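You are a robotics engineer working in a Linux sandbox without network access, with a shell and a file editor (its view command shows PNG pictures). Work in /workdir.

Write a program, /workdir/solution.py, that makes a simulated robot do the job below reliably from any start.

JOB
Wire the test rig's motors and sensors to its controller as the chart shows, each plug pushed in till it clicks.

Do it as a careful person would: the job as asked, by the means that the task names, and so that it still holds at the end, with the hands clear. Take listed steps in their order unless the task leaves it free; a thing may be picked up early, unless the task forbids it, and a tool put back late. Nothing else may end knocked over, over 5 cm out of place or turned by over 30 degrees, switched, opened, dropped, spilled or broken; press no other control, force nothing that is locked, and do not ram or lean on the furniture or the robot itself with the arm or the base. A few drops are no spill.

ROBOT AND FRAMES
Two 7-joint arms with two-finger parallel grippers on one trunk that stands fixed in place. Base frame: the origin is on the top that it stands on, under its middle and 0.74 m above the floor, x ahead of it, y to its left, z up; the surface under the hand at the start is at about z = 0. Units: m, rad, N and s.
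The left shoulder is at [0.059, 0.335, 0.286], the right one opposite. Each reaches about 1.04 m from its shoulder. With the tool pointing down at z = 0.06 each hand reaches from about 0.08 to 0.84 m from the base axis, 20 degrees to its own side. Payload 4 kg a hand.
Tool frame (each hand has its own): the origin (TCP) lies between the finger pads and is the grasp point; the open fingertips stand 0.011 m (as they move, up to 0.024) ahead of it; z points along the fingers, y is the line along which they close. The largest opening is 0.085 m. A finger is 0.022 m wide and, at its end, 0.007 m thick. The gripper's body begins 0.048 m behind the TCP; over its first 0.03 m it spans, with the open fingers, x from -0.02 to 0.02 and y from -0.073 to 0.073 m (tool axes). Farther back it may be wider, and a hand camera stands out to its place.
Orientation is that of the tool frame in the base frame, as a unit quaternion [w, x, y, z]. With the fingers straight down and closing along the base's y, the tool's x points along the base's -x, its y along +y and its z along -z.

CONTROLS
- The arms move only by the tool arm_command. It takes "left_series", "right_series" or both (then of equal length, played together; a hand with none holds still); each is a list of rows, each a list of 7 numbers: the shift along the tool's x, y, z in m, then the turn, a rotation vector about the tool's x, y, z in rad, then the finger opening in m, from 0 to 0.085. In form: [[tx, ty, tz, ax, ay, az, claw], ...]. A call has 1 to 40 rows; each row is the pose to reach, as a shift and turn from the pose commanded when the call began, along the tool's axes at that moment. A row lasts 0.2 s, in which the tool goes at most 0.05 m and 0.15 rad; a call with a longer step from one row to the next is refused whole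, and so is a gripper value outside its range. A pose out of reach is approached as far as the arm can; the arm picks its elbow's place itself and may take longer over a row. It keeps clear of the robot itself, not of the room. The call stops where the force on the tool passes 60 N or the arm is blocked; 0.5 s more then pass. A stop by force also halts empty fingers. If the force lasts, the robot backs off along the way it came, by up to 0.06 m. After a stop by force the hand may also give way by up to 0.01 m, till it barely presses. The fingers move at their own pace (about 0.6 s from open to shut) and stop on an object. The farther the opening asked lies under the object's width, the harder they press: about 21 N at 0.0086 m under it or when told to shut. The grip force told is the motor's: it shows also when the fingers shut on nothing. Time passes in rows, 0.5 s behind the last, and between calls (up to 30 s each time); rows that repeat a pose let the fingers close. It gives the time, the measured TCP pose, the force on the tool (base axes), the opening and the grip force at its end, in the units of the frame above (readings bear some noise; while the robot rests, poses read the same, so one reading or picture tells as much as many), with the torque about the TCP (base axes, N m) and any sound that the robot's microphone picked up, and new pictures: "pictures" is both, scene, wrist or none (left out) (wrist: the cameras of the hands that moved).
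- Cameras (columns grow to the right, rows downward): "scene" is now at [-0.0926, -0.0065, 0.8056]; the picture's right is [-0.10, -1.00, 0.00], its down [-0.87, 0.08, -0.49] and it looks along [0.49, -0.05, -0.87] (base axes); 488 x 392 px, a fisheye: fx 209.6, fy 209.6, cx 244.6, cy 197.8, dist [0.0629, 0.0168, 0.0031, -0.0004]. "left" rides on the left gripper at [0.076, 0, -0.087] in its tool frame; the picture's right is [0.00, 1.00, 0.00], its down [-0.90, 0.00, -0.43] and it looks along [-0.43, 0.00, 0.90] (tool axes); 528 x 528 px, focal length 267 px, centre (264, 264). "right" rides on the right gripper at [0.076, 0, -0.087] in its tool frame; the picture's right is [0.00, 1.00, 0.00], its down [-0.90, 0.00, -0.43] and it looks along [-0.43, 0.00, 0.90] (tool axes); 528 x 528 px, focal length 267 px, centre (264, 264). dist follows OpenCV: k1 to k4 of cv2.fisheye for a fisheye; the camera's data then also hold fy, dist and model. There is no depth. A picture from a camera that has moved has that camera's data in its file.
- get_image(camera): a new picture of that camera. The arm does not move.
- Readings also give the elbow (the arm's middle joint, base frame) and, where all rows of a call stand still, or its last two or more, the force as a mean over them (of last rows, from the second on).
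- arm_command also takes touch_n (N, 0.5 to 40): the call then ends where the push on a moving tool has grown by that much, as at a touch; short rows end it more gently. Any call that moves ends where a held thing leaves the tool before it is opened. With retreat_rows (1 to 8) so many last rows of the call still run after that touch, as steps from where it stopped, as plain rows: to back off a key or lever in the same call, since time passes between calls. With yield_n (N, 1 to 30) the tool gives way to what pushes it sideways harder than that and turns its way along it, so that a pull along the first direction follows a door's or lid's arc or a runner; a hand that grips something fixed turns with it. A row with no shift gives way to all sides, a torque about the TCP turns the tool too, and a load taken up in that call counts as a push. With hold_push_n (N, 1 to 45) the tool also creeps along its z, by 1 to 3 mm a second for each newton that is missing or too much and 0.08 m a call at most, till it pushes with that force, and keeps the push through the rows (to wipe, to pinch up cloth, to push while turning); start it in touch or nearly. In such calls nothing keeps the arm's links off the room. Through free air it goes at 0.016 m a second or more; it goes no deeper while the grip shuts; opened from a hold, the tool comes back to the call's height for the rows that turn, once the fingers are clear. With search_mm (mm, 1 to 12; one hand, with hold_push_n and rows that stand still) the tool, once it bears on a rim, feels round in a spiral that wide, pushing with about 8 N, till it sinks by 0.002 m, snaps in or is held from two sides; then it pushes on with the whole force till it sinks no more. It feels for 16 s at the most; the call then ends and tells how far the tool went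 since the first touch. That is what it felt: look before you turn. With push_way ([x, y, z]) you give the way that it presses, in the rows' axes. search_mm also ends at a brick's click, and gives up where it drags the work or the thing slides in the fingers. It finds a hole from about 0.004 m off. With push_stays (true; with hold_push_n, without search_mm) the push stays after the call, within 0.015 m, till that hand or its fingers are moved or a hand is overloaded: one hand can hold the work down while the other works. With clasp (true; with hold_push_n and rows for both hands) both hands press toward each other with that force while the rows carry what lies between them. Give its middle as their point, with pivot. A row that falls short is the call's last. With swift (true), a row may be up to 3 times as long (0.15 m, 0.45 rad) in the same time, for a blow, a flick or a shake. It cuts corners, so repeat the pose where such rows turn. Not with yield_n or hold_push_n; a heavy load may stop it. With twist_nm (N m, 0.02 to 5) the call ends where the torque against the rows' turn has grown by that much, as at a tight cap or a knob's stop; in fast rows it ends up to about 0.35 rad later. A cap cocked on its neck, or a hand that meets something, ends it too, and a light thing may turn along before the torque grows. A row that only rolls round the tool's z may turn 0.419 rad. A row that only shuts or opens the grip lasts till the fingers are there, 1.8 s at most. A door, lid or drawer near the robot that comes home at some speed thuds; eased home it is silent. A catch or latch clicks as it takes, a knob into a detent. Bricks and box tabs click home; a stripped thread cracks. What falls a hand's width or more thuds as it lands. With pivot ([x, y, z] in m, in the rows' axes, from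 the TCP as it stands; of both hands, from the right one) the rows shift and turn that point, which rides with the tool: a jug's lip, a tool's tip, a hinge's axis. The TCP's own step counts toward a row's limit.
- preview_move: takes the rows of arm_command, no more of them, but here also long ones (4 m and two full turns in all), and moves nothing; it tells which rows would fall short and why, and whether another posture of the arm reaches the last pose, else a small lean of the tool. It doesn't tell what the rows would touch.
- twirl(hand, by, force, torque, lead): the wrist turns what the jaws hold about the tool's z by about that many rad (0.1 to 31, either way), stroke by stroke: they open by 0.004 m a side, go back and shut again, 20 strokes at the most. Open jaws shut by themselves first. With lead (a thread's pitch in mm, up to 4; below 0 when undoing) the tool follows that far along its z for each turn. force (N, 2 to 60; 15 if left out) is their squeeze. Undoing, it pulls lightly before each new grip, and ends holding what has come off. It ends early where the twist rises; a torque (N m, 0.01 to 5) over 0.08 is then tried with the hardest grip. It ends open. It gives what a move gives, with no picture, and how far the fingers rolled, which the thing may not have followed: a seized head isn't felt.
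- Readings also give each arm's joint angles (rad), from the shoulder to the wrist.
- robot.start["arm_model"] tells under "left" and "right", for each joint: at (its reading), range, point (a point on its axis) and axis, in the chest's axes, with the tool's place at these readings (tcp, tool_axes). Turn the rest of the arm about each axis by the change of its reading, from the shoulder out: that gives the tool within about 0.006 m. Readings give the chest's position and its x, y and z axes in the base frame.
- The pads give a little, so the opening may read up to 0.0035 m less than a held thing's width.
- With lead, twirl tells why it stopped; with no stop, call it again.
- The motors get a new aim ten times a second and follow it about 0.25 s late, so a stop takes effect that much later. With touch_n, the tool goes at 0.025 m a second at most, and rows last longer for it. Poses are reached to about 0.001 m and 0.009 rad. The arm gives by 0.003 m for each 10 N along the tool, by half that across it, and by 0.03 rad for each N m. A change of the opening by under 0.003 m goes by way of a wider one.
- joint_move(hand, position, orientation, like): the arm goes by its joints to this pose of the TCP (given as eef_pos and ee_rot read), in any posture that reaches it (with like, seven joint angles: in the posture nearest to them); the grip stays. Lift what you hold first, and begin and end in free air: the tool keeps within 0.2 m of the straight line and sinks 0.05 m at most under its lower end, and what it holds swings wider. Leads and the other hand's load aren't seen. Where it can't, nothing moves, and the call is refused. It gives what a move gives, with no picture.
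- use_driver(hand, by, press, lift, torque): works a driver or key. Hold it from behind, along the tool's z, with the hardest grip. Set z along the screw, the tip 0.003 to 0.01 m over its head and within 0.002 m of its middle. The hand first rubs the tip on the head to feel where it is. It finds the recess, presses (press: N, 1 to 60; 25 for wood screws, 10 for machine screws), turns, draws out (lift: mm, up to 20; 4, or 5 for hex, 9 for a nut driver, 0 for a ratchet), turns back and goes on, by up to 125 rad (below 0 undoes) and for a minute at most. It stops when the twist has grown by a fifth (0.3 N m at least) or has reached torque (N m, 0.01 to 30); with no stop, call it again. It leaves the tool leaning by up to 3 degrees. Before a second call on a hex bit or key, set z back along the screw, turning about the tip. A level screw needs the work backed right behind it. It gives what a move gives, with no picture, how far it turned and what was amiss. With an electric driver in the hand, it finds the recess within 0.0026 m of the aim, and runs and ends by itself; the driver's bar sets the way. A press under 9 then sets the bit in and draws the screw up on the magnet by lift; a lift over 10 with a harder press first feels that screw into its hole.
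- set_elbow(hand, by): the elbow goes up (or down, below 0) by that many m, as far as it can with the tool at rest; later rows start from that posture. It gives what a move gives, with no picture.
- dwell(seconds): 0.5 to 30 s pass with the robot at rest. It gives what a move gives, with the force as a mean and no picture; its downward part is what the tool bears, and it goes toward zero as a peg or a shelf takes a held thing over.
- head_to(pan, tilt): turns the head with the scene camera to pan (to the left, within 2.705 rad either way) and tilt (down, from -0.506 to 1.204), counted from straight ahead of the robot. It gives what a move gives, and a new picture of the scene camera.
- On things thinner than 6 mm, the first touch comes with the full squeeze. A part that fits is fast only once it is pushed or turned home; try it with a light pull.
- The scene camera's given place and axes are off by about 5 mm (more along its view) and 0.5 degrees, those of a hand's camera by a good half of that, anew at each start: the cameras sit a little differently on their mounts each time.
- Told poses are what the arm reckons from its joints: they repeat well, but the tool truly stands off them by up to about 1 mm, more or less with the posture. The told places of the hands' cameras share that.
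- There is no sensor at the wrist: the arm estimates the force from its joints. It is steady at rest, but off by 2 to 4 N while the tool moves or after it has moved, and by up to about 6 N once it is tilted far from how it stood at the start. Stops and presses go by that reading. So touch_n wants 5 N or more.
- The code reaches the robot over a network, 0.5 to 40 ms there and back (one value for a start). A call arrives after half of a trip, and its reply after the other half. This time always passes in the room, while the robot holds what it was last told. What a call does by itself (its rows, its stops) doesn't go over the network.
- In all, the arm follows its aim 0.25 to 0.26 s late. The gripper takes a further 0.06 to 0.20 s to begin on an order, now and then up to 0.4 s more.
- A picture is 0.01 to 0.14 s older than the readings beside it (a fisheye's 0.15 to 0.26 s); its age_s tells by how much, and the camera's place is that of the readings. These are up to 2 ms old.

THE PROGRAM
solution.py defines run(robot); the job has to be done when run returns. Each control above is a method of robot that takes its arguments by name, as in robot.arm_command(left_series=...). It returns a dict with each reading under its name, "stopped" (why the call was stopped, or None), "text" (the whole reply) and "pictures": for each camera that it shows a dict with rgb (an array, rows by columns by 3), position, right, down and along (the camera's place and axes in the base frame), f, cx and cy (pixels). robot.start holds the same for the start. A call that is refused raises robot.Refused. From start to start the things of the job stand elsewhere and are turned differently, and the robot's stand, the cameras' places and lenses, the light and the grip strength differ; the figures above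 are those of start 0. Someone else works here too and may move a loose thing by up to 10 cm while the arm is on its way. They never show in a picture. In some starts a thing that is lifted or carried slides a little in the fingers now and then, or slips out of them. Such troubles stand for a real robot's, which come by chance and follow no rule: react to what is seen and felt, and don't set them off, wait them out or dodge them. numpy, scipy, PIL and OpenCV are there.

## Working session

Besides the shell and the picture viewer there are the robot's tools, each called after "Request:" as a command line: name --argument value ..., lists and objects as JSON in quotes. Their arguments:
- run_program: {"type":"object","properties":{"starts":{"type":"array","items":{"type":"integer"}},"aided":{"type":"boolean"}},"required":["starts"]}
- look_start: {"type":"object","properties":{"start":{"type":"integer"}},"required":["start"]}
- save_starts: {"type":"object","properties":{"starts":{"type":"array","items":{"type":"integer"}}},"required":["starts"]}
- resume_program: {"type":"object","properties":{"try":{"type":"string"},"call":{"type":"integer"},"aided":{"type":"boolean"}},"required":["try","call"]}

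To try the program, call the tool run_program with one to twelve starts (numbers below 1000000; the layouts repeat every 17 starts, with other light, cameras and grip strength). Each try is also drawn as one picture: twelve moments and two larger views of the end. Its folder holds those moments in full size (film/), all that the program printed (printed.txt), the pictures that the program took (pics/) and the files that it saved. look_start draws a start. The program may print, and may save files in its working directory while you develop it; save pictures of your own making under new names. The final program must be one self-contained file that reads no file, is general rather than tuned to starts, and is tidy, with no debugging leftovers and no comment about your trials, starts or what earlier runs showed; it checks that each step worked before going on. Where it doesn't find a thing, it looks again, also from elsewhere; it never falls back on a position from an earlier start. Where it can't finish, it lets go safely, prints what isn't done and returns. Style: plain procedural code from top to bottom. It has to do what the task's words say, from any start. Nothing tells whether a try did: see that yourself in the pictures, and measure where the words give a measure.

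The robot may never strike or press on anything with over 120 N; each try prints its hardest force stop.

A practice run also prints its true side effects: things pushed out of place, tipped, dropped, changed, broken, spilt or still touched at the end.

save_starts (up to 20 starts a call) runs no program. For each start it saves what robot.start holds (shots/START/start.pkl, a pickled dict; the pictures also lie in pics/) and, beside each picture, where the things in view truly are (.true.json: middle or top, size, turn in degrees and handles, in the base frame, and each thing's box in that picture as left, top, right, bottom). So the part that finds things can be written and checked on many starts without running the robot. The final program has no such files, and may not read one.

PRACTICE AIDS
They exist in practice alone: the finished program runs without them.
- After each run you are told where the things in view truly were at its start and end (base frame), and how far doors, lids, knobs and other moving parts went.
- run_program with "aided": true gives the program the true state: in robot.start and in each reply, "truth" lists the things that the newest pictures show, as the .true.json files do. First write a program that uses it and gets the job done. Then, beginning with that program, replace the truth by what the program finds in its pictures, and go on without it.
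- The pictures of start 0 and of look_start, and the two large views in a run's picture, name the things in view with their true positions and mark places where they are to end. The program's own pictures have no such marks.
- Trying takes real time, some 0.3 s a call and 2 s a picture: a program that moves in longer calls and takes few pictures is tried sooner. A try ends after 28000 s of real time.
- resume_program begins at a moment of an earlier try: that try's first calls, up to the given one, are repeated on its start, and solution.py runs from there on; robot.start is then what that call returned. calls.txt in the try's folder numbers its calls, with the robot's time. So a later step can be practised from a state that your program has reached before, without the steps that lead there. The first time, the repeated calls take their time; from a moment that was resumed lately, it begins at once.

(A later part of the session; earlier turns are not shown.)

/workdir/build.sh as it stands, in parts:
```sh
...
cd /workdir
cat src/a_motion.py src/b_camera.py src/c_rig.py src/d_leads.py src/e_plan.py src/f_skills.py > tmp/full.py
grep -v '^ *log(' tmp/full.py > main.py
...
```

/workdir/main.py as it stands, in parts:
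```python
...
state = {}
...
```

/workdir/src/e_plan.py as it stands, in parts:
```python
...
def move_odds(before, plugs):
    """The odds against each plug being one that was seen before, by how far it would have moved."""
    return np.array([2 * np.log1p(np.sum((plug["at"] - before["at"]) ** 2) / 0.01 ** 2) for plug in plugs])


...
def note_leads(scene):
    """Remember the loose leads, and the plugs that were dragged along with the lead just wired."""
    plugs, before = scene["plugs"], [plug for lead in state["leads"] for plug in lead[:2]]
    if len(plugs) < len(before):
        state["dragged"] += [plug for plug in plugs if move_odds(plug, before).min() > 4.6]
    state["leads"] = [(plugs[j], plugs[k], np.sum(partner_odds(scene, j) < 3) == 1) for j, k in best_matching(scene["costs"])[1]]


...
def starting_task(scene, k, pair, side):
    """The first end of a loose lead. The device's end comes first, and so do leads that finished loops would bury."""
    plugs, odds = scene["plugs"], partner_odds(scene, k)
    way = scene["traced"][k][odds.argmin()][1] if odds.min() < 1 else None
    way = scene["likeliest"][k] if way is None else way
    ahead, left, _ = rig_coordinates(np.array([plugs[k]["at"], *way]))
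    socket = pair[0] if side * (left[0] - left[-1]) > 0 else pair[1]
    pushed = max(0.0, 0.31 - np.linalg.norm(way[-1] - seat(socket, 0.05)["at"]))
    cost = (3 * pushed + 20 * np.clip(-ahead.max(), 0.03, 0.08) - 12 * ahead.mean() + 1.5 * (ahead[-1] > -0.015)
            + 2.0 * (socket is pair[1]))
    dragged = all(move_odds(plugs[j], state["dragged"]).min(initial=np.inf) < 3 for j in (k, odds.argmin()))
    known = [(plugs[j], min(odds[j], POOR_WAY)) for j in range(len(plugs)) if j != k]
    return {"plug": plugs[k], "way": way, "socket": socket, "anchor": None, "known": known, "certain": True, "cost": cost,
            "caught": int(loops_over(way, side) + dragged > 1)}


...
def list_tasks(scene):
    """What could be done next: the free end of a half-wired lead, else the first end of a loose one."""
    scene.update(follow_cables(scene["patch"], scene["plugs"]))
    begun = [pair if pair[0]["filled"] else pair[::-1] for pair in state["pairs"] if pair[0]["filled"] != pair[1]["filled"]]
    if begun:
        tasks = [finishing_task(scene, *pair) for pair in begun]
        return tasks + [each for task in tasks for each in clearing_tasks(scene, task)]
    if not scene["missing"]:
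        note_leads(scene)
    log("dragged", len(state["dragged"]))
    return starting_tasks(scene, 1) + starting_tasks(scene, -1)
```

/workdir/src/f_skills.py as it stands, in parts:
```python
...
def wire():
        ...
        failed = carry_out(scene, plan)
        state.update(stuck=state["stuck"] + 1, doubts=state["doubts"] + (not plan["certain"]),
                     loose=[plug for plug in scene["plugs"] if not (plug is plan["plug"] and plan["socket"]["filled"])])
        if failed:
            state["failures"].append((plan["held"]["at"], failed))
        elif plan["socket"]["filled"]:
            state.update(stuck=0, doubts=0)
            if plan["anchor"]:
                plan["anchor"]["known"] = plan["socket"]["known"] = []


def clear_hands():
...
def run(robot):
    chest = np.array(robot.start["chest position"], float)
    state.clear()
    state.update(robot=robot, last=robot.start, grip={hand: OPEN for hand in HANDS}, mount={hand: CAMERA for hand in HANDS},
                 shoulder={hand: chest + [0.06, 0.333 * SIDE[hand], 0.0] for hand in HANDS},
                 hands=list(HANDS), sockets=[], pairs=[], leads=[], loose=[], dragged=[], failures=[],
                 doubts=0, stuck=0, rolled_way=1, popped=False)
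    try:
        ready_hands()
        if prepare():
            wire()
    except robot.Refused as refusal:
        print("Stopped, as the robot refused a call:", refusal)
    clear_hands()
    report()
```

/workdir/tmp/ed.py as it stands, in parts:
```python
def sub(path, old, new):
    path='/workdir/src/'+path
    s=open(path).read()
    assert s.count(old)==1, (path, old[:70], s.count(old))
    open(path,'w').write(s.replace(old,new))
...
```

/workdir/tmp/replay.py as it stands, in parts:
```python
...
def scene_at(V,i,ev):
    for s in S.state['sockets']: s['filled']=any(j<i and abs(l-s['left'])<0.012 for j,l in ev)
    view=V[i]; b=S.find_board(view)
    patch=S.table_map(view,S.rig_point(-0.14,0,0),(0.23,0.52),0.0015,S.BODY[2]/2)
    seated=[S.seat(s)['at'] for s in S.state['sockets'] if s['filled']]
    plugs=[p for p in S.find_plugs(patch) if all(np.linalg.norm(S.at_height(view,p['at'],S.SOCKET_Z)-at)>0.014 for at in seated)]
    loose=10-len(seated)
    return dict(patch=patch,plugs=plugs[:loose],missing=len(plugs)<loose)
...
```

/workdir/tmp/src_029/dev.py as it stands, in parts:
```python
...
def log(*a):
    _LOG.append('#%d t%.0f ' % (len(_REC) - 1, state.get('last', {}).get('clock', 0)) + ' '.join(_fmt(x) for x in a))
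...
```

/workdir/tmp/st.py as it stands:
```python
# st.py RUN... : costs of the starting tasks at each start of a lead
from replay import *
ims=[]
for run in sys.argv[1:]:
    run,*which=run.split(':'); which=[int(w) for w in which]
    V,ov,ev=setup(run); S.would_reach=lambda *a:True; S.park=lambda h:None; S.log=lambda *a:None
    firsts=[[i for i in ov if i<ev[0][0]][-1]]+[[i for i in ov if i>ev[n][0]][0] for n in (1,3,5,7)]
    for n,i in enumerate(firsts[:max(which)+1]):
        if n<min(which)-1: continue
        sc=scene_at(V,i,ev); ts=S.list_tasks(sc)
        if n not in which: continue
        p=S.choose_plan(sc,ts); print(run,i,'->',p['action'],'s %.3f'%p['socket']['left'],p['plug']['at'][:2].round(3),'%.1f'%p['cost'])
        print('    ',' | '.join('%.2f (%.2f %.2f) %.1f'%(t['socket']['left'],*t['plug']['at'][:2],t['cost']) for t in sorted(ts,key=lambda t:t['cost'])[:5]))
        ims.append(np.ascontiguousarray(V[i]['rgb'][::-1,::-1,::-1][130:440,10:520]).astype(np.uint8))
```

```bash
cd /workdir/tmp && cp -r ../src src_030 && cat ed.py && cat > e31.py <<'E'
from ed import *
sub('e_plan.py','''        state["dragged"] += [plug for plug in plugs if move_odds(plug, before).min() > 4.6]''','''        state["dragged"][state["side"]] += [plug for plug in plugs if move_odds(plug, before).min() > 4.6]''')
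sub('e_plan.py','''move_odds(plugs[j], state["dragged"]).min(initial=np.inf)''','''move_odds(plugs[j], state["dragged"][-side]).min(initial=np.inf)''')
sub('e_plan.py','''"""Remember the loose leads, and the plugs that were dragged along with the lead just wired."""''','''"""Remember the loose leads, and the plugs that were dragged along with the lead just wired on one side."""''')
sub('e_plan.py','''log("dragged", len(state["dragged"]))''','''log("dragged", [len(each) for each in state["dragged"].values()])''')
sub('f_skills.py','''                plan["anchor"]["known"] = plan["socket"]["known"] = []
''','''                plan["anchor"]["known"] = plan["socket"]["known"] = []
                state["side"] = 1 if plan["anchor"]["left"] + plan["socket"]["left"] > 0 else -1
''')
sub('f_skills.py','''loose=[], dragged=[], failures=[],
                 doubts=0, stuck=0, rolled_way=1, popped=False)''','''loose=[], dragged={1: [], -1: []}, failures=[],
                 side=1, doubts=0, stuck=0, rolled_way=1, popped=False)''')
E
python3 e31.py; sed -i 's/dragged=\[\],/dragged={1:[],-1:[]},side=1,/' rp.py; cd .. && ./build.sh && python3 tmp/lg.py 030_start229 0 190 | cut -c1-260; for r in 241 275 258; do echo == $r; python3 tmp/lg.py 030_start$r | cut -c1-230; done
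```

```text
def sub(path, old, new):
    path='/workdir/src/'+path
    s=open(path).read()
    assert s.count(old)==1, (path, old[:70], s.count(old))
    open(path,'w').write(s.replace(old,new))
def fn(path, name, new):
    """replace a whole top-level function"""
    import re
    path='/workdir/src/'+path
    s=open(path).read()
    a=s.index('\ndef %s('%name)+1
    m=re.search(r'\n\n\n(?=def |# -----)',s[a:])
    b=a+m.start()+1 if m else len(s)
    open(path,'w').write(s[:a]+new.strip('\n')+'\n'+s[b:] if new.strip() else s[:a]+s[b+2:])
dragged 0
#29 insert right [.324 .192] 1.63 p .08 r -.1 s .187 c -.063 T | gap 0.0156 tips 0.0052 | gap 0.0156 | roll -.26 | p.6T | ok
#54 shift left [.346 -.227] -1.27 p .3 r .42 s .067 c 1.37 T [.286 -.227] -1.62 | tot [28.3 28.3] .85 . | gap 0.0000 tips 0.0102
#66 shift left [.309 -.103 .002] -1.28 by:cable turn:. p . r . s .067 c 3.5 T [.289 -.075] -1.11 | tot [32.5 32.5] .93 . | cl 1.34
#72 shift left [.307 -.092 .002] -1.26 by:cable turn:. p . r . s .067 c 4.5 T [.29 -.075] -1.11 | tot [32.7 32.7] .8 . | cl 1.34
#78 shift left [.308 -.103 .002] -1.26 by:cable turn:. p . r . s .067 c 5.1 T [.29 -.075] -1.11 | tot [32.5 32.5] .9 . | cl 1.00
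#84 shift left [.308 -.103 .002] -1.25 by:cable turn:. p . r . s .067 c 6.2 T [.289 -.075] -1.11 | tot [32.6 32.6] .88 . | cl .78 | gap 0.0032 tips 0.0000
#109 insert left [.287 -.074] -.79 p .08 r . s .067 c .232 T | tot [11.6 25.2] 1.35 -. | cl .286 | p-.54T | ok | CHECK . | dragged 4
#132 insert left [.212 -.32] -1.56 p .08 r . s -.199 c 1.85 T | p-.457T | ok
#154 insert right [.197 .133] 1.51 p .08 r . s -.064 c .54 T | tot [13.8 27.8] 1.39 . | cl 1.12
#160 shift right [.196 .12] 1.62 by:boot p .08 r . s -.064 c .92 T [.301 .105] 1.11 | tot [18.3 32.1] 1.00 . | cl none
#166 shift right [.211 -.006 .002] 1.73 by:cable turn:. p . r . s -.064 c 1.31 T [.212 -.015] 1.68 | tot [19.3 32.2] .9 . | gap 0.0024 tips 0.0014
#182 insert right [.22 .012] 1.13 p .08 r . s -.064 c .4 T | tot [30.9 30.9] .82 . | cl 1.20
#188 shift right [.22 .012] 1.13 by:boot p .08 r . s -.064 c .75 T [.16 -.003] 1.58 | tot [30.9 30.9] .83 . | cl .161
== 241
dragged 0
#29 insert left [.32 -.209] -1.68 p .08 r .1 s -.2 c -.64 T | cl .329 | gap 0.0155 tips 0.0050 | gap 0.0155 | roll .18 | s4.1 | p3.8F | s2.72 | p2.22F | s.62 | ok
#58 shift right [.337 .193] 1.31 p . r -.33 s -.066 c 1.20 T [.292 .193] 1.63 | tot [22.7 22.7] .78 -. | cl .33 | gap 0.0000 tips 0.0054
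#72 shift right [.302 -.017 .002] 1.40 by:cable turn:. p . r . s -.066 c 2.67 T [.289 .068] 1.01 | tot [26.8 26.8] .76 . | gap 0.0033 tips 0.0006
#86 insert right [.291 .069] .98 p .08 r . s -.066 c .286 T | tot [26.4 26.4] 1.29 . | cl .4 | p-.431T | ok | CHECK . | dragged 1
#108 insert right [.333 .232] 1.24 p .18 r -.22 s .186 c 1.44 T | gap 0.0159 tips 0.0066 | gap 0.0155 | roll -.06 | p-.021T | ok
#133 insert left [.176 -.158] -1.72 p .08 r . s .067 c .045 T | tot [14.7 27.7] .53 -. | cl .329 | p-.069T | ok | CHECK . | dragged 1
#159 insert left [.258 -.169] -1.45 p .08 r . s -.134 c 2.98 T | p-.73T | ok
#183 insert right [.276 .251] 1.36 p .08 r . s -.033 c . T | tot [28.6 28.6] .94 . | p-.088T | ok | CHECK . | dragged 1
#206 insert right [.205 .257] 1.40 p .08 r . s .266 c 4.7 T | p.207T | ok
#228 insert left [.148 -.058] -1.78 p .08 r . s .034 c . T | tot [25.5 28.9] .55 . | p.088T | ok | CHECK . | dragged 1
#249 insert left [.202 -.117] -1.43 p .08 r . s -.265 c 5.5 T | cl .339 | fit 2.80 -.12 3.4 | touch T [.6 -.9 -2.30] | felt -.362 | p-.6T | ok
#282 shift right [.216 .108] 1.55 by:boot p .08 r . s . c 1.11 F [.171 .093] 1.91 | 0/1 | 0/1 | 0/1 | 0/1 | cl none
#294 shift right [.215 .012 .002] 1.58 by:cable turn:. p . r . s . c 1.61 F [.239 -.071] 1.65 | 0/1 | 0/1 | 0/1 | 0/1 | gap 0.0030 tips 0.0006
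#309 insert right [.178 -.025] 1.19 p .08 r . s . c . T | tot [] .93 . | p1.12T | ok
== 275
dragged 0
#29 insert left [.322 -.212] -1.69 p .08 r .1 s -.199 c -.66 T | gap 0.0157 tips 0.0049 | gap 0.0157 | mouth [3.6 -.48] | roll .04 | p2.06T | ok
#53 shift right [.342 .19] 1.30 by:boot p .08 r .1 s -.065 c 1.23 T [.297 .19] 1.64 | tot [22.8 22.8] .78 . | cl .375 | gap 0.0007 tips 0.0081
#65 shift right [.34 .192] 1.34 p .3 r -.33 s -.065 c 1.41 T [.295 .192] 1.66 | tot [26.7 26.7] .9 . | cl .304 | gap 0.0160 tips 0.0086
#81 insert right [.298 .188] 1.57 p .08 r . s -.065 c .4 T | tot [26.9 26.9] .71 . | cl .67 | p-.256T | ok | CHECK . | dragged 2
#104 insert left [.279 -.105] -1.12 p .08 r . s -.134 c 1.72 T | cl .196 | p1.88T | ok
#127 insert right [.324 .242] 1.24 p .08 r -.1 s -.032 c .056 T | tot [15.8 28.2] 1. . | p.181T | ok | CHECK . | dragged 2
#150 insert right [.203 .254] 1.40 p .08 r . s .186 c 2.89 T | s3.1 | p2.34F | s-1.04 | ok
#175 insert left [.14 -.141] -1.78 p .08 r . s .068 c . T | tot [14.7 26.6] .58 . | mouth [4.5 .56] | fit . -.08 3.7 | rim 11.8 | s5.4 | p.87T | ok | CHECK . | dragged 2
#202 insert right [.28 .266] 1.37 p .08 r . s .266 c 3.7 T | rim 13.3 | s4.5 | p3.4F | s.56 | ok
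#230 shift left [.25 -.097] -1.37 by:boot p .08 r . s .034 c .92 T [.19 -.082] -1.86 | tot [12.8 28.5] .91 . | gap 0.0079 tips 0.0050
#245 insert left [.195 -.078] -1.77 p .08 r . s .034 c . T | tot [22.6 32.6] .75 . | p1.03T | ok | CHECK . | dragged 2
#267 insert left [.226 -.118] -1.62 p .08 r . s -.264 c 5.1 T | p.58T | ok
#290 insert right [.236 .107] 1.60 p .08 r . s .001 c .4 T | tot [] .93 . | cl .384 | fit 1.20 -.1 4.3 | touch T [-1.90 -1.20 2.40] | felt .63 | rim 13.9 | s5.2 | p.54T | ok
== 258
REFUSED joint_move it found no way there; nothing moved | dragged 0
#30 insert left [.32 -.21] -1.66 p .08 r .1 s -.2 c -.62 T | p1.47T | ok
#55 shift right [.343 .189] 1.24 by:boot p .08 r . s -.066 c 1.10 T [.298 .189] 1.62 | tot [22.5 22.5] 1.02 . | cl .321 | gap 0.0080 tips 0.0042
#70 insert right [.294 .185] 1.56 p .08 r . s -.066 c .277 T | tot [25.3 25.3] .8 . | cl .259 | fit . .08 3.6 | p.078T | ok | CHECK . | dragged 2
#95 insert right [.275 .272] 1.57 p .08 r . s .186 c 1.76 T | p.446F | s.045 | ok
#121 insert left [.261 -.172] -1.42 p .08 r . s .067 c .232 T | tot [28.6 28.6] .64 . | cl .57 | p.86T | ok | CHECK . | dragged 2
#147 insert left [.226 -.116] -1.65 p .08 r . s -.134 c 3.3 T | p1.06T | ok
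#171 insert right [.239 .239] 1.46 p .08 r . s -.032 c . T | tot [23.9 28.4] .92 . | p-.77T | ok | CHECK . | dragged 2
#194 insert right [.2 .255] 1.36 p .08 r . s .266 c 4.8 T | cl .53 | p1.58F | s-2.03 | ok
#217 insert left [.144 -.06] -1.74 p .08 r . s .034 c . T | tot [17.5 28.9] .449 . | mouth [4.9 -2.56] | p1.18T | ok | CHECK . | dragged 2
#239 insert left [.272 -.095] -1.27 p .08 r . s -.265 c 3.8 T | cl .286 | p1.73T | ok
#265 insert right [.293 .125] 1.39 p .08 r . s .001 c . T | tot [] .87 . | cl .53 | p-.134T | ok
```

```bash
cd /workdir && sed -n 1,200p main.py; awk '{ if (length($0)>130) print FILENAME": "FNR": "length($0) }' main.py; python3 -m pyflakes main.py 2>&1 | head; python3 - <<'E'
import ast,re
s=open('/workdir/main.py').read(); t=ast.parse(s)
names=[n.name for n in t.body if isinstance(n,ast.FunctionDef)]+[x.id for n in t.body if isinstance(n,ast.Assign) for tt in n.targets for x in ast.walk(tt) if isinstance(x,ast.Name)]
names+=[a.asname or a.name for n in t.body if isinstance(n,(ast.Import,ast.ImportFrom)) for a in n.names]
print([n for n in names if len(re.findall(r'\b%s\b'%n,s))<2])
for f in t.body:
    if isinstance(f,ast.FunctionDef):
        st={x.id for x in ast.walk(f) if isinstance(x,ast.Name) and isinstance(x.ctx,ast.Store)}|{a.arg for a in f.args.args}
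        ld={x.id for x in ast.walk(f) if isinstance(x,ast.Name) and isinstance(x.ctx,ast.Load)}
        if st-ld-{'_'}: print(f.name,st-ld-{'_'})
E
```

```text
"""Wire a test rig's motors and sensors to its controller as the chart behind it shows."""
import cv2
import numpy as np
from scipy.ndimage import map_coordinates, maximum_filter, median_filter
from scipy.optimize import linear_sum_assignment
from scipy.spatial.transform import Rotation

HANDS = ("left", "right")
SIDE = {"left": 1.0, "right": -1.0}
OTHER = {"left": "right", "right": "left"}
UP = np.array([0.0, 0.0, 1.0])

# The hand, in m.
OPEN = 0.085
TIP = 0.0245
WRIST = 0.3095
UPPER_ARM = 0.42
CAMERA = np.array([0.076, 0.0, -0.087])
EDGE_BIAS = np.array([0.0011, 0.0, 0.0019])
HAND_OUTLINE = np.array([[sx * x, sy * y, TIP - back] for sx in (-1, 1) for sy in (-1, 0, 1) for x, y, back in (
    (0.011, 0.019, 0.0), (0.011, 0.025, 0.01), (0.011, 0.032, 0.03), (0.018, 0.048, 0.042), (0.018, 0.054, 0.055),
    (0.018, 0.060, 0.07), (0.018, 0.067, 0.085), (0.04, 0.04, 0.10))]
    + [[x, y, -0.075] for x in (0.06, 0.08, 0.10) for y in (-0.03, 0.0, 0.03)])
WRIST_OUTLINE = np.array([[0.045 * np.cos(a), 0.045 * np.sin(a), z] for a in np.arange(8) * np.pi / 4 for z in (-0.15, -0.33)])
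RELEASE_GAP = 0.021
POST_RADIUS = 0.055
GRIPS = {"body": {"ahead": -0.004, "z": 0.0038, "opening": 0.023, "holds": (0.011, 0.0162)},
         "boot": {"ahead": -0.026, "z": 0.0035, "opening": 0.014, "holds": (0.002, 0.009)},
         "cable": {"ahead": 0.0, "z": 0.0006, "opening": 0.013, "holds": (0.0005, 0.0045)}}
PITCHES = (0.08, 0.0, 0.18, 0.3, 0.42)
ROLLS = (0.0, 0.1, -0.1, 0.22, -0.22, 0.33, -0.33, 0.42, -0.42)
TIPPING_ROLL = 0.95
CARRY_Z = 0.07
FREE_Z = 0.17
STAND_OFF = 0.036
DOUBTFUL = 0.003
TOUCH_SLACK = 0.0008

# The rig and its leads, in m.
RIG_LENGTH = 0.62
RIG_HEIGHT = 0.072
BOARD_HEIGHT = 0.025
SOCKET_Z = 0.036
BODY = np.array([0.024, 0.015, 0.013])
NOSE = 0.0125
NOSE_HEIGHT = 0.0072
BOOT = 0.010
BOOT_RADIUS = 0.004
CABLE = 0.403

# Odds against a cable's way: beyond the first it is as good as unseen, beyond the second there is none.
POOR_WAY = 8.0
NO_WAY = 12.0

state = {}


# ---------------------------------------------------------------- moving

def heading(yaw):
    return np.array([np.cos(yaw), np.sin(yaw), 0.0])


def leftward(yaw):
    return heading(yaw + np.pi / 2)


def wrap(angle):
    return (angle + np.pi) % (2 * np.pi) - np.pi


def tool(yaw=0.0, pitch=0.0, roll=0.0):
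    """Tool axes: fingers down, camera behind them as seen along yaw, tips swung ahead by pitch."""
    return Rotation.from_euler("ZYX", [yaw, -pitch, roll]).as_matrix() @ np.diag([-1.0, 1.0, -1.0])


def yaw_of(axes):
    return np.arctan2(-axes[1, 0], -axes[0, 0])


def pose(hand):
    w, x, y, z = state["last"][hand + "_ee_rot"]
    return np.array(state["last"][hand + "_eef_pos"], float), Rotation.from_quat([x, y, z, w]).as_matrix()


def gap(hand):
    return state["last"][hand + "_finger_gap"]


def force(hand):
    return np.array(state["last"][hand + "_ft_force"], float)


def row(hand, start, position, axes):
    shift = start[1].T @ (position - start[0])
    turn = Rotation.from_matrix(start[1].T @ axes).as_rotvec()
    return [float(v) for v in (*shift, *turn, state["grip"][hand])]


def heard(sound):
    return sound in str(state["last"].get("heard"))


def command(hand, rows, **options):
    """Play rows on one arm, listening for a plug that pops out of its socket."""
    state["last"] = state["robot"].arm_command(**{hand + "_series": rows}, **options)
    state["popped"] = state["popped"] or heard("pop")


def move(hand, waypoints, step=0.04, grip=None, rest=0, **options):
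    """Go through (position, axes) waypoints by step m a row. Tell whether nothing stopped the hand."""
    if grip is not None:
        state["grip"][hand] = grip
    path, (p0, r0) = [], pose(hand)
    for p1, r1 in waypoints:
        turn = Rotation.from_matrix(r0.T @ r1).as_rotvec()
        n = int(np.ceil(max(1, np.linalg.norm(p1 - p0) / step, np.linalg.norm(turn) / min(0.13, 5 * step))))
        for t in np.arange(1, n + 1) / n:
            path.append((p0 + t * (p1 - p0), r0 @ Rotation.from_rotvec(t * turn).as_matrix()))
        p0, r0 = np.asarray(p1, float), r1
    path += path[-1:] * rest
    for first in range(0, len(path), 40):
        start = pose(hand)
        if first and np.linalg.norm(start[0] - path[first - 1][0]) > 0.008:
            return False
        command(hand, [row(hand, start, p, r) for p, r in path[first:first + 40]], **options)
        if state["last"]["stopped"]:
            return False
    return np.linalg.norm(pose(hand)[0] - p0) < 0.008


def settle(hand, position, axes, tolerance=0.0006):
    """Work off what friction in the joints has left of a move."""
    for _ in range(3):
        p, r = pose(hand)
        if np.linalg.norm(position - p) < tolerance and Rotation.from_matrix(r.T @ axes).magnitude() < 0.012:
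            return
        move(hand, [(position, axes)], step=0.01)


def set_grip(hand, opening):
    move(hand, [pose(hand)], grip=opening)


def swing(hand, position, axes, like):
    x, y, z, w = Rotation.from_matrix(axes).as_quat()
    state["last"] = state["robot"].joint_move(hand=hand, position=[float(v) for v in position],
                                              orientation=[float(v) for v in (w, x, y, z)], like=like)


# ---------------------------------------------------------------- cameras

def project(view, points):
    """Pixel (column, row) of points, with pixel middles at whole numbers."""
    local = (np.asarray(points, float) - view["position"]) @ view["axes"].T
    return view["f"] * local[..., :2] / np.maximum(local[..., 2:], 1e-3) + view["centre"]


def at_height(view, points, z):
    """Slide points along their sight lines to the height z."""
    rays = np.asarray(points, float) - view["position"]
    return view["position"] + rays * ((z - view["position"][2]) / rays[..., 2])[..., None]


def sample(view, points):
    """Colours seen at a 2-D array of points, and whether each lies in the picture short of the fingertips."""
    pixels = project(view, points).astype(np.float32)
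    colours = cv2.remap(view["rgb"], pixels[..., 0], pixels[..., 1], cv2.INTER_LINEAR)
    free = (pixels.min(-1) >= 0) & (pixels[..., 0] <= view["rgb"].shape[1] - 1) & (pixels[..., 1] < view["tip_row"])
    return colours, free


def grid(origin, first, first_steps, second, second_steps):
    return origin + first_steps[:, None, None] * first + second_steps[None, :, None] * second


def look(hand):
    """Take a picture with a hand's camera, and place the camera by the hand's pose."""
    picture = state["robot"].get_image(camera=hand)["pictures"][hand]
    position, axes = pose(hand)
    view = {"rgb": picture["rgb"].astype(np.float32), "f": picture["f"],
            "centre": np.array([picture["cx"], picture["cy"]]) - 0.5,
            "axes": np.array([picture["right"], picture["down"], picture["along"]], float),
            "position": position + axes @ state["mount"][hand], "tcp": position, "tool": axes}
    ahead = TIP - (TIP - 0.011) * (gap(hand) / OPEN) ** 2
    view["tip_row"] = project(view, position + axes @ [0.011, 0.0, ahead])[1] - 3
    return view


def find_mount(views):
    """The camera's place on the hand, from the edges of the open fingers in its pictures."""
    light = np.max([view["rgb"].mean(2) for view in views], 0)
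    light = cv2.GaussianBlur(np.minimum(light, np.median(light[:250])), (0, 0), 0.7)
    edge, outward = [], []
    for side in (-1, 1):
        for t in np.linspace(0, 1, 10):
            edge += [[-0.011, side * OPEN / 2, -0.018 + 0.026 * t], [-0.009 + 0.016 * t, side * OPEN / 2, 0.011],
                     [0.011, side * (OPEN / 2 + 0.002 + 0.005 * t), 0.011]]
            outward += [[0, -side, 0], [0, -side, 0], [0, 0, 1]]
    edge, outward = np.array(edge), np.array(outward, float)
python3.13: No module named pyflakes
[]
```

```bash
cd /workdir/tmp && sed -i "s/^    view=V\[i\]; b=S.find_board(view)/    done=[l for j,l in ev if j<i]; S.state['side']=1 if sum(done[len(done)\/\/2*2-2:len(done)\/\/2*2])>0 else -1\n    view=V[i]; b=S.find_board(view)/" replay.py && python3 st.py 030_start258:1,2,3 030_start241:1,2,3 030_start229:1,2,3 2>&1 | cut -c1-200; ls ../runs | python3 -c "
import sys
print([l.strip() for l in sys.stdin if int(l.split('start')[1])%17==14 and l>'022'])"
```

```text
Traceback (most recent call last):
  File "/workdir/tmp/st.py", line 5, in <module>
    run,*which=run.split(':'); which=[int(w) for w in which]
                                      ~~~^^^
ValueError: invalid literal for int() with base 10: '1,2,3'
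['023_start99', '024_start116', '026_start133', '027_start133', '028_start150', '030_start235']
```

```bash
cd /workdir/tmp && python3 st.py 030_start258:1:2:3 030_start241:1:2:3 030_start229:1:2:3 028_start150:1:2:3 026_start133:1:2:3 2>&1 | cut -c1-200
```

```text
030_start258 94 -> insert s 0.187 [0.276 0.272] 1.8
     -0.13 (0.27 -0.10) 1.6 | 0.19 (0.28 0.27) 1.8 | 0.19 (0.24 0.32) 2.1 | 0.19 (0.20 0.26) 2.9 | -0.13 (0.26 -0.17) 3.0
030_start258 146 -> insert s -0.134 [ 0.272 -0.096] 1.9
     -0.13 (0.27 -0.10) 1.5 | -0.13 (0.23 -0.12) 3.3 | 0.27 (0.25 0.32) 3.9 | -0.13 (0.13 -0.18) 4.2 | -0.03 (0.35 0.33) 4.2
030_start258 193 -> insert s -0.264 [ 0.269 -0.097] 3.8
     -0.26 (0.27 -0.10) 3.4 | 0.27 (0.20 0.25) 4.8 | 0.27 (0.34 0.33) 5.2 | 0.00 (0.34 0.33) 6.0 | -0.26 (0.13 -0.18) 6.0
030_start241 107 -> insert s 0.186 [0.333 0.231] 1.3
     0.19 (0.33 0.23) 1.2 | 0.19 (0.28 0.27) 1.7 | 0.19 (0.25 0.33) 2.1 | -0.13 (0.17 -0.18) 2.5 | 0.19 (0.21 0.26) 2.9
030_start241 158 -> insert s -0.134 [ 0.258 -0.169] 3.0
     -0.13 (0.26 -0.17) 3.0 | -0.13 (0.22 -0.12) 3.3 | 0.27 (0.27 0.27) 3.6 | 0.27 (0.24 0.32) 3.9 | -0.13 (0.13 -0.18) 4.2
030_start241 205 -> insert s 0.267 [0.205 0.257] 4.7
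     0.27 (0.21 0.26) 4.7 | -0.26 (0.20 -0.11) 5.3 | -0.26 (0.13 -0.18) 5.9 | 0.03 (0.13 -0.18) 7.0 | 0.27 (0.25 0.32) 7.1
030_start229 131 -> insert s -0.198 [ 0.229 -0.21 ] 1.9
     -0.20 (0.23 -0.21) 1.5 | -0.20 (0.21 -0.32) 1.9 | 0.27 (0.34 0.22) 2.6 | -0.20 (0.29 -0.16) 3.5 | 0.27 (0.25 0.14) 3.6
030_start229 249 -> insert s 0.267 [0.346 0.223] 2.9
     0.27 (0.35 0.22) 2.5 | -0.13 (0.22 -0.22) 3.3 | 0.27 (0.25 0.14) 3.7 | 0.27 (0.24 0.22) 3.9 | 0.03 (0.30 -0.17) 5.0
030_start229 295 -> insert s 0.267 [0.347 0.225] 3.0
     0.27 (0.35 0.23) 2.5 | 0.27 (0.25 0.14) 3.6 | -0.26 (0.29 -0.17) 3.9 | -0.26 (0.25 -0.30) 4.8 | 0.03 (0.29 -0.17) 5.0
028_start150 89 -> insert s 0.185 [0.31  0.042] 1.1
     0.18 (0.36 0.07) 0.7 | 0.18 (0.31 0.04) 1.1 | 0.18 (0.25 0.26) 2.3 | -0.14 (0.29 -0.36) 2.4 | -0.14 (0.35 -0.38) 2.7
028_start150 175 -> insert s 0.265 [0.365 0.133] 2.7
     0.27 (0.37 0.13) 2.7 | -0.14 (0.24 -0.18) 3.7 | 0.27 (0.25 0.26) 4.3 | -0.14 (0.18 -0.24) 4.6 | 0.27 (0.13 0.20) 5.2
028_start150 221 -> insert s 0.265 [0.131 0.197] 5.2
     0.27 (0.13 0.20) 5.2 | -0.27 (0.24 -0.18) 5.5 | -0.27 (0.18 -0.24) 6.4 | 0.27 (0.25 0.26) 7.3 | 0.03 (0.18 -0.24) 7.3
026_start133 91 -> insert s 0.185 [0.307 0.048] 1.2
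     0.18 (0.31 0.05) 1.2 | 0.18 (0.34 0.08) 1.2 | 0.18 (0.25 0.26) 2.3 | -0.14 (0.34 -0.38) 2.8 | -0.14 (0.29 -0.35) 2.9
026_start133 167 -> shift s 0.265 [0.38  0.122] 3.6
     0.26 (0.38 0.12) 2.4 | -0.14 (0.24 -0.18) 3.6 | 0.26 (0.25 0.26) 4.2 | -0.14 (0.18 -0.24) 4.6 | -0.14 (0.28 -0.29) 5.0
026_start133 232 -> insert s 0.265 [0.127 0.199] 5.2
     0.26 (0.13 0.20) 5.2 | -0.27 (0.24 -0.18) 5.4 | -0.27 (0.18 -0.24) 6.4 | 0.26 (0.25 0.26) 7.2 | 0.03 (0.18 -0.24) 7.4
```

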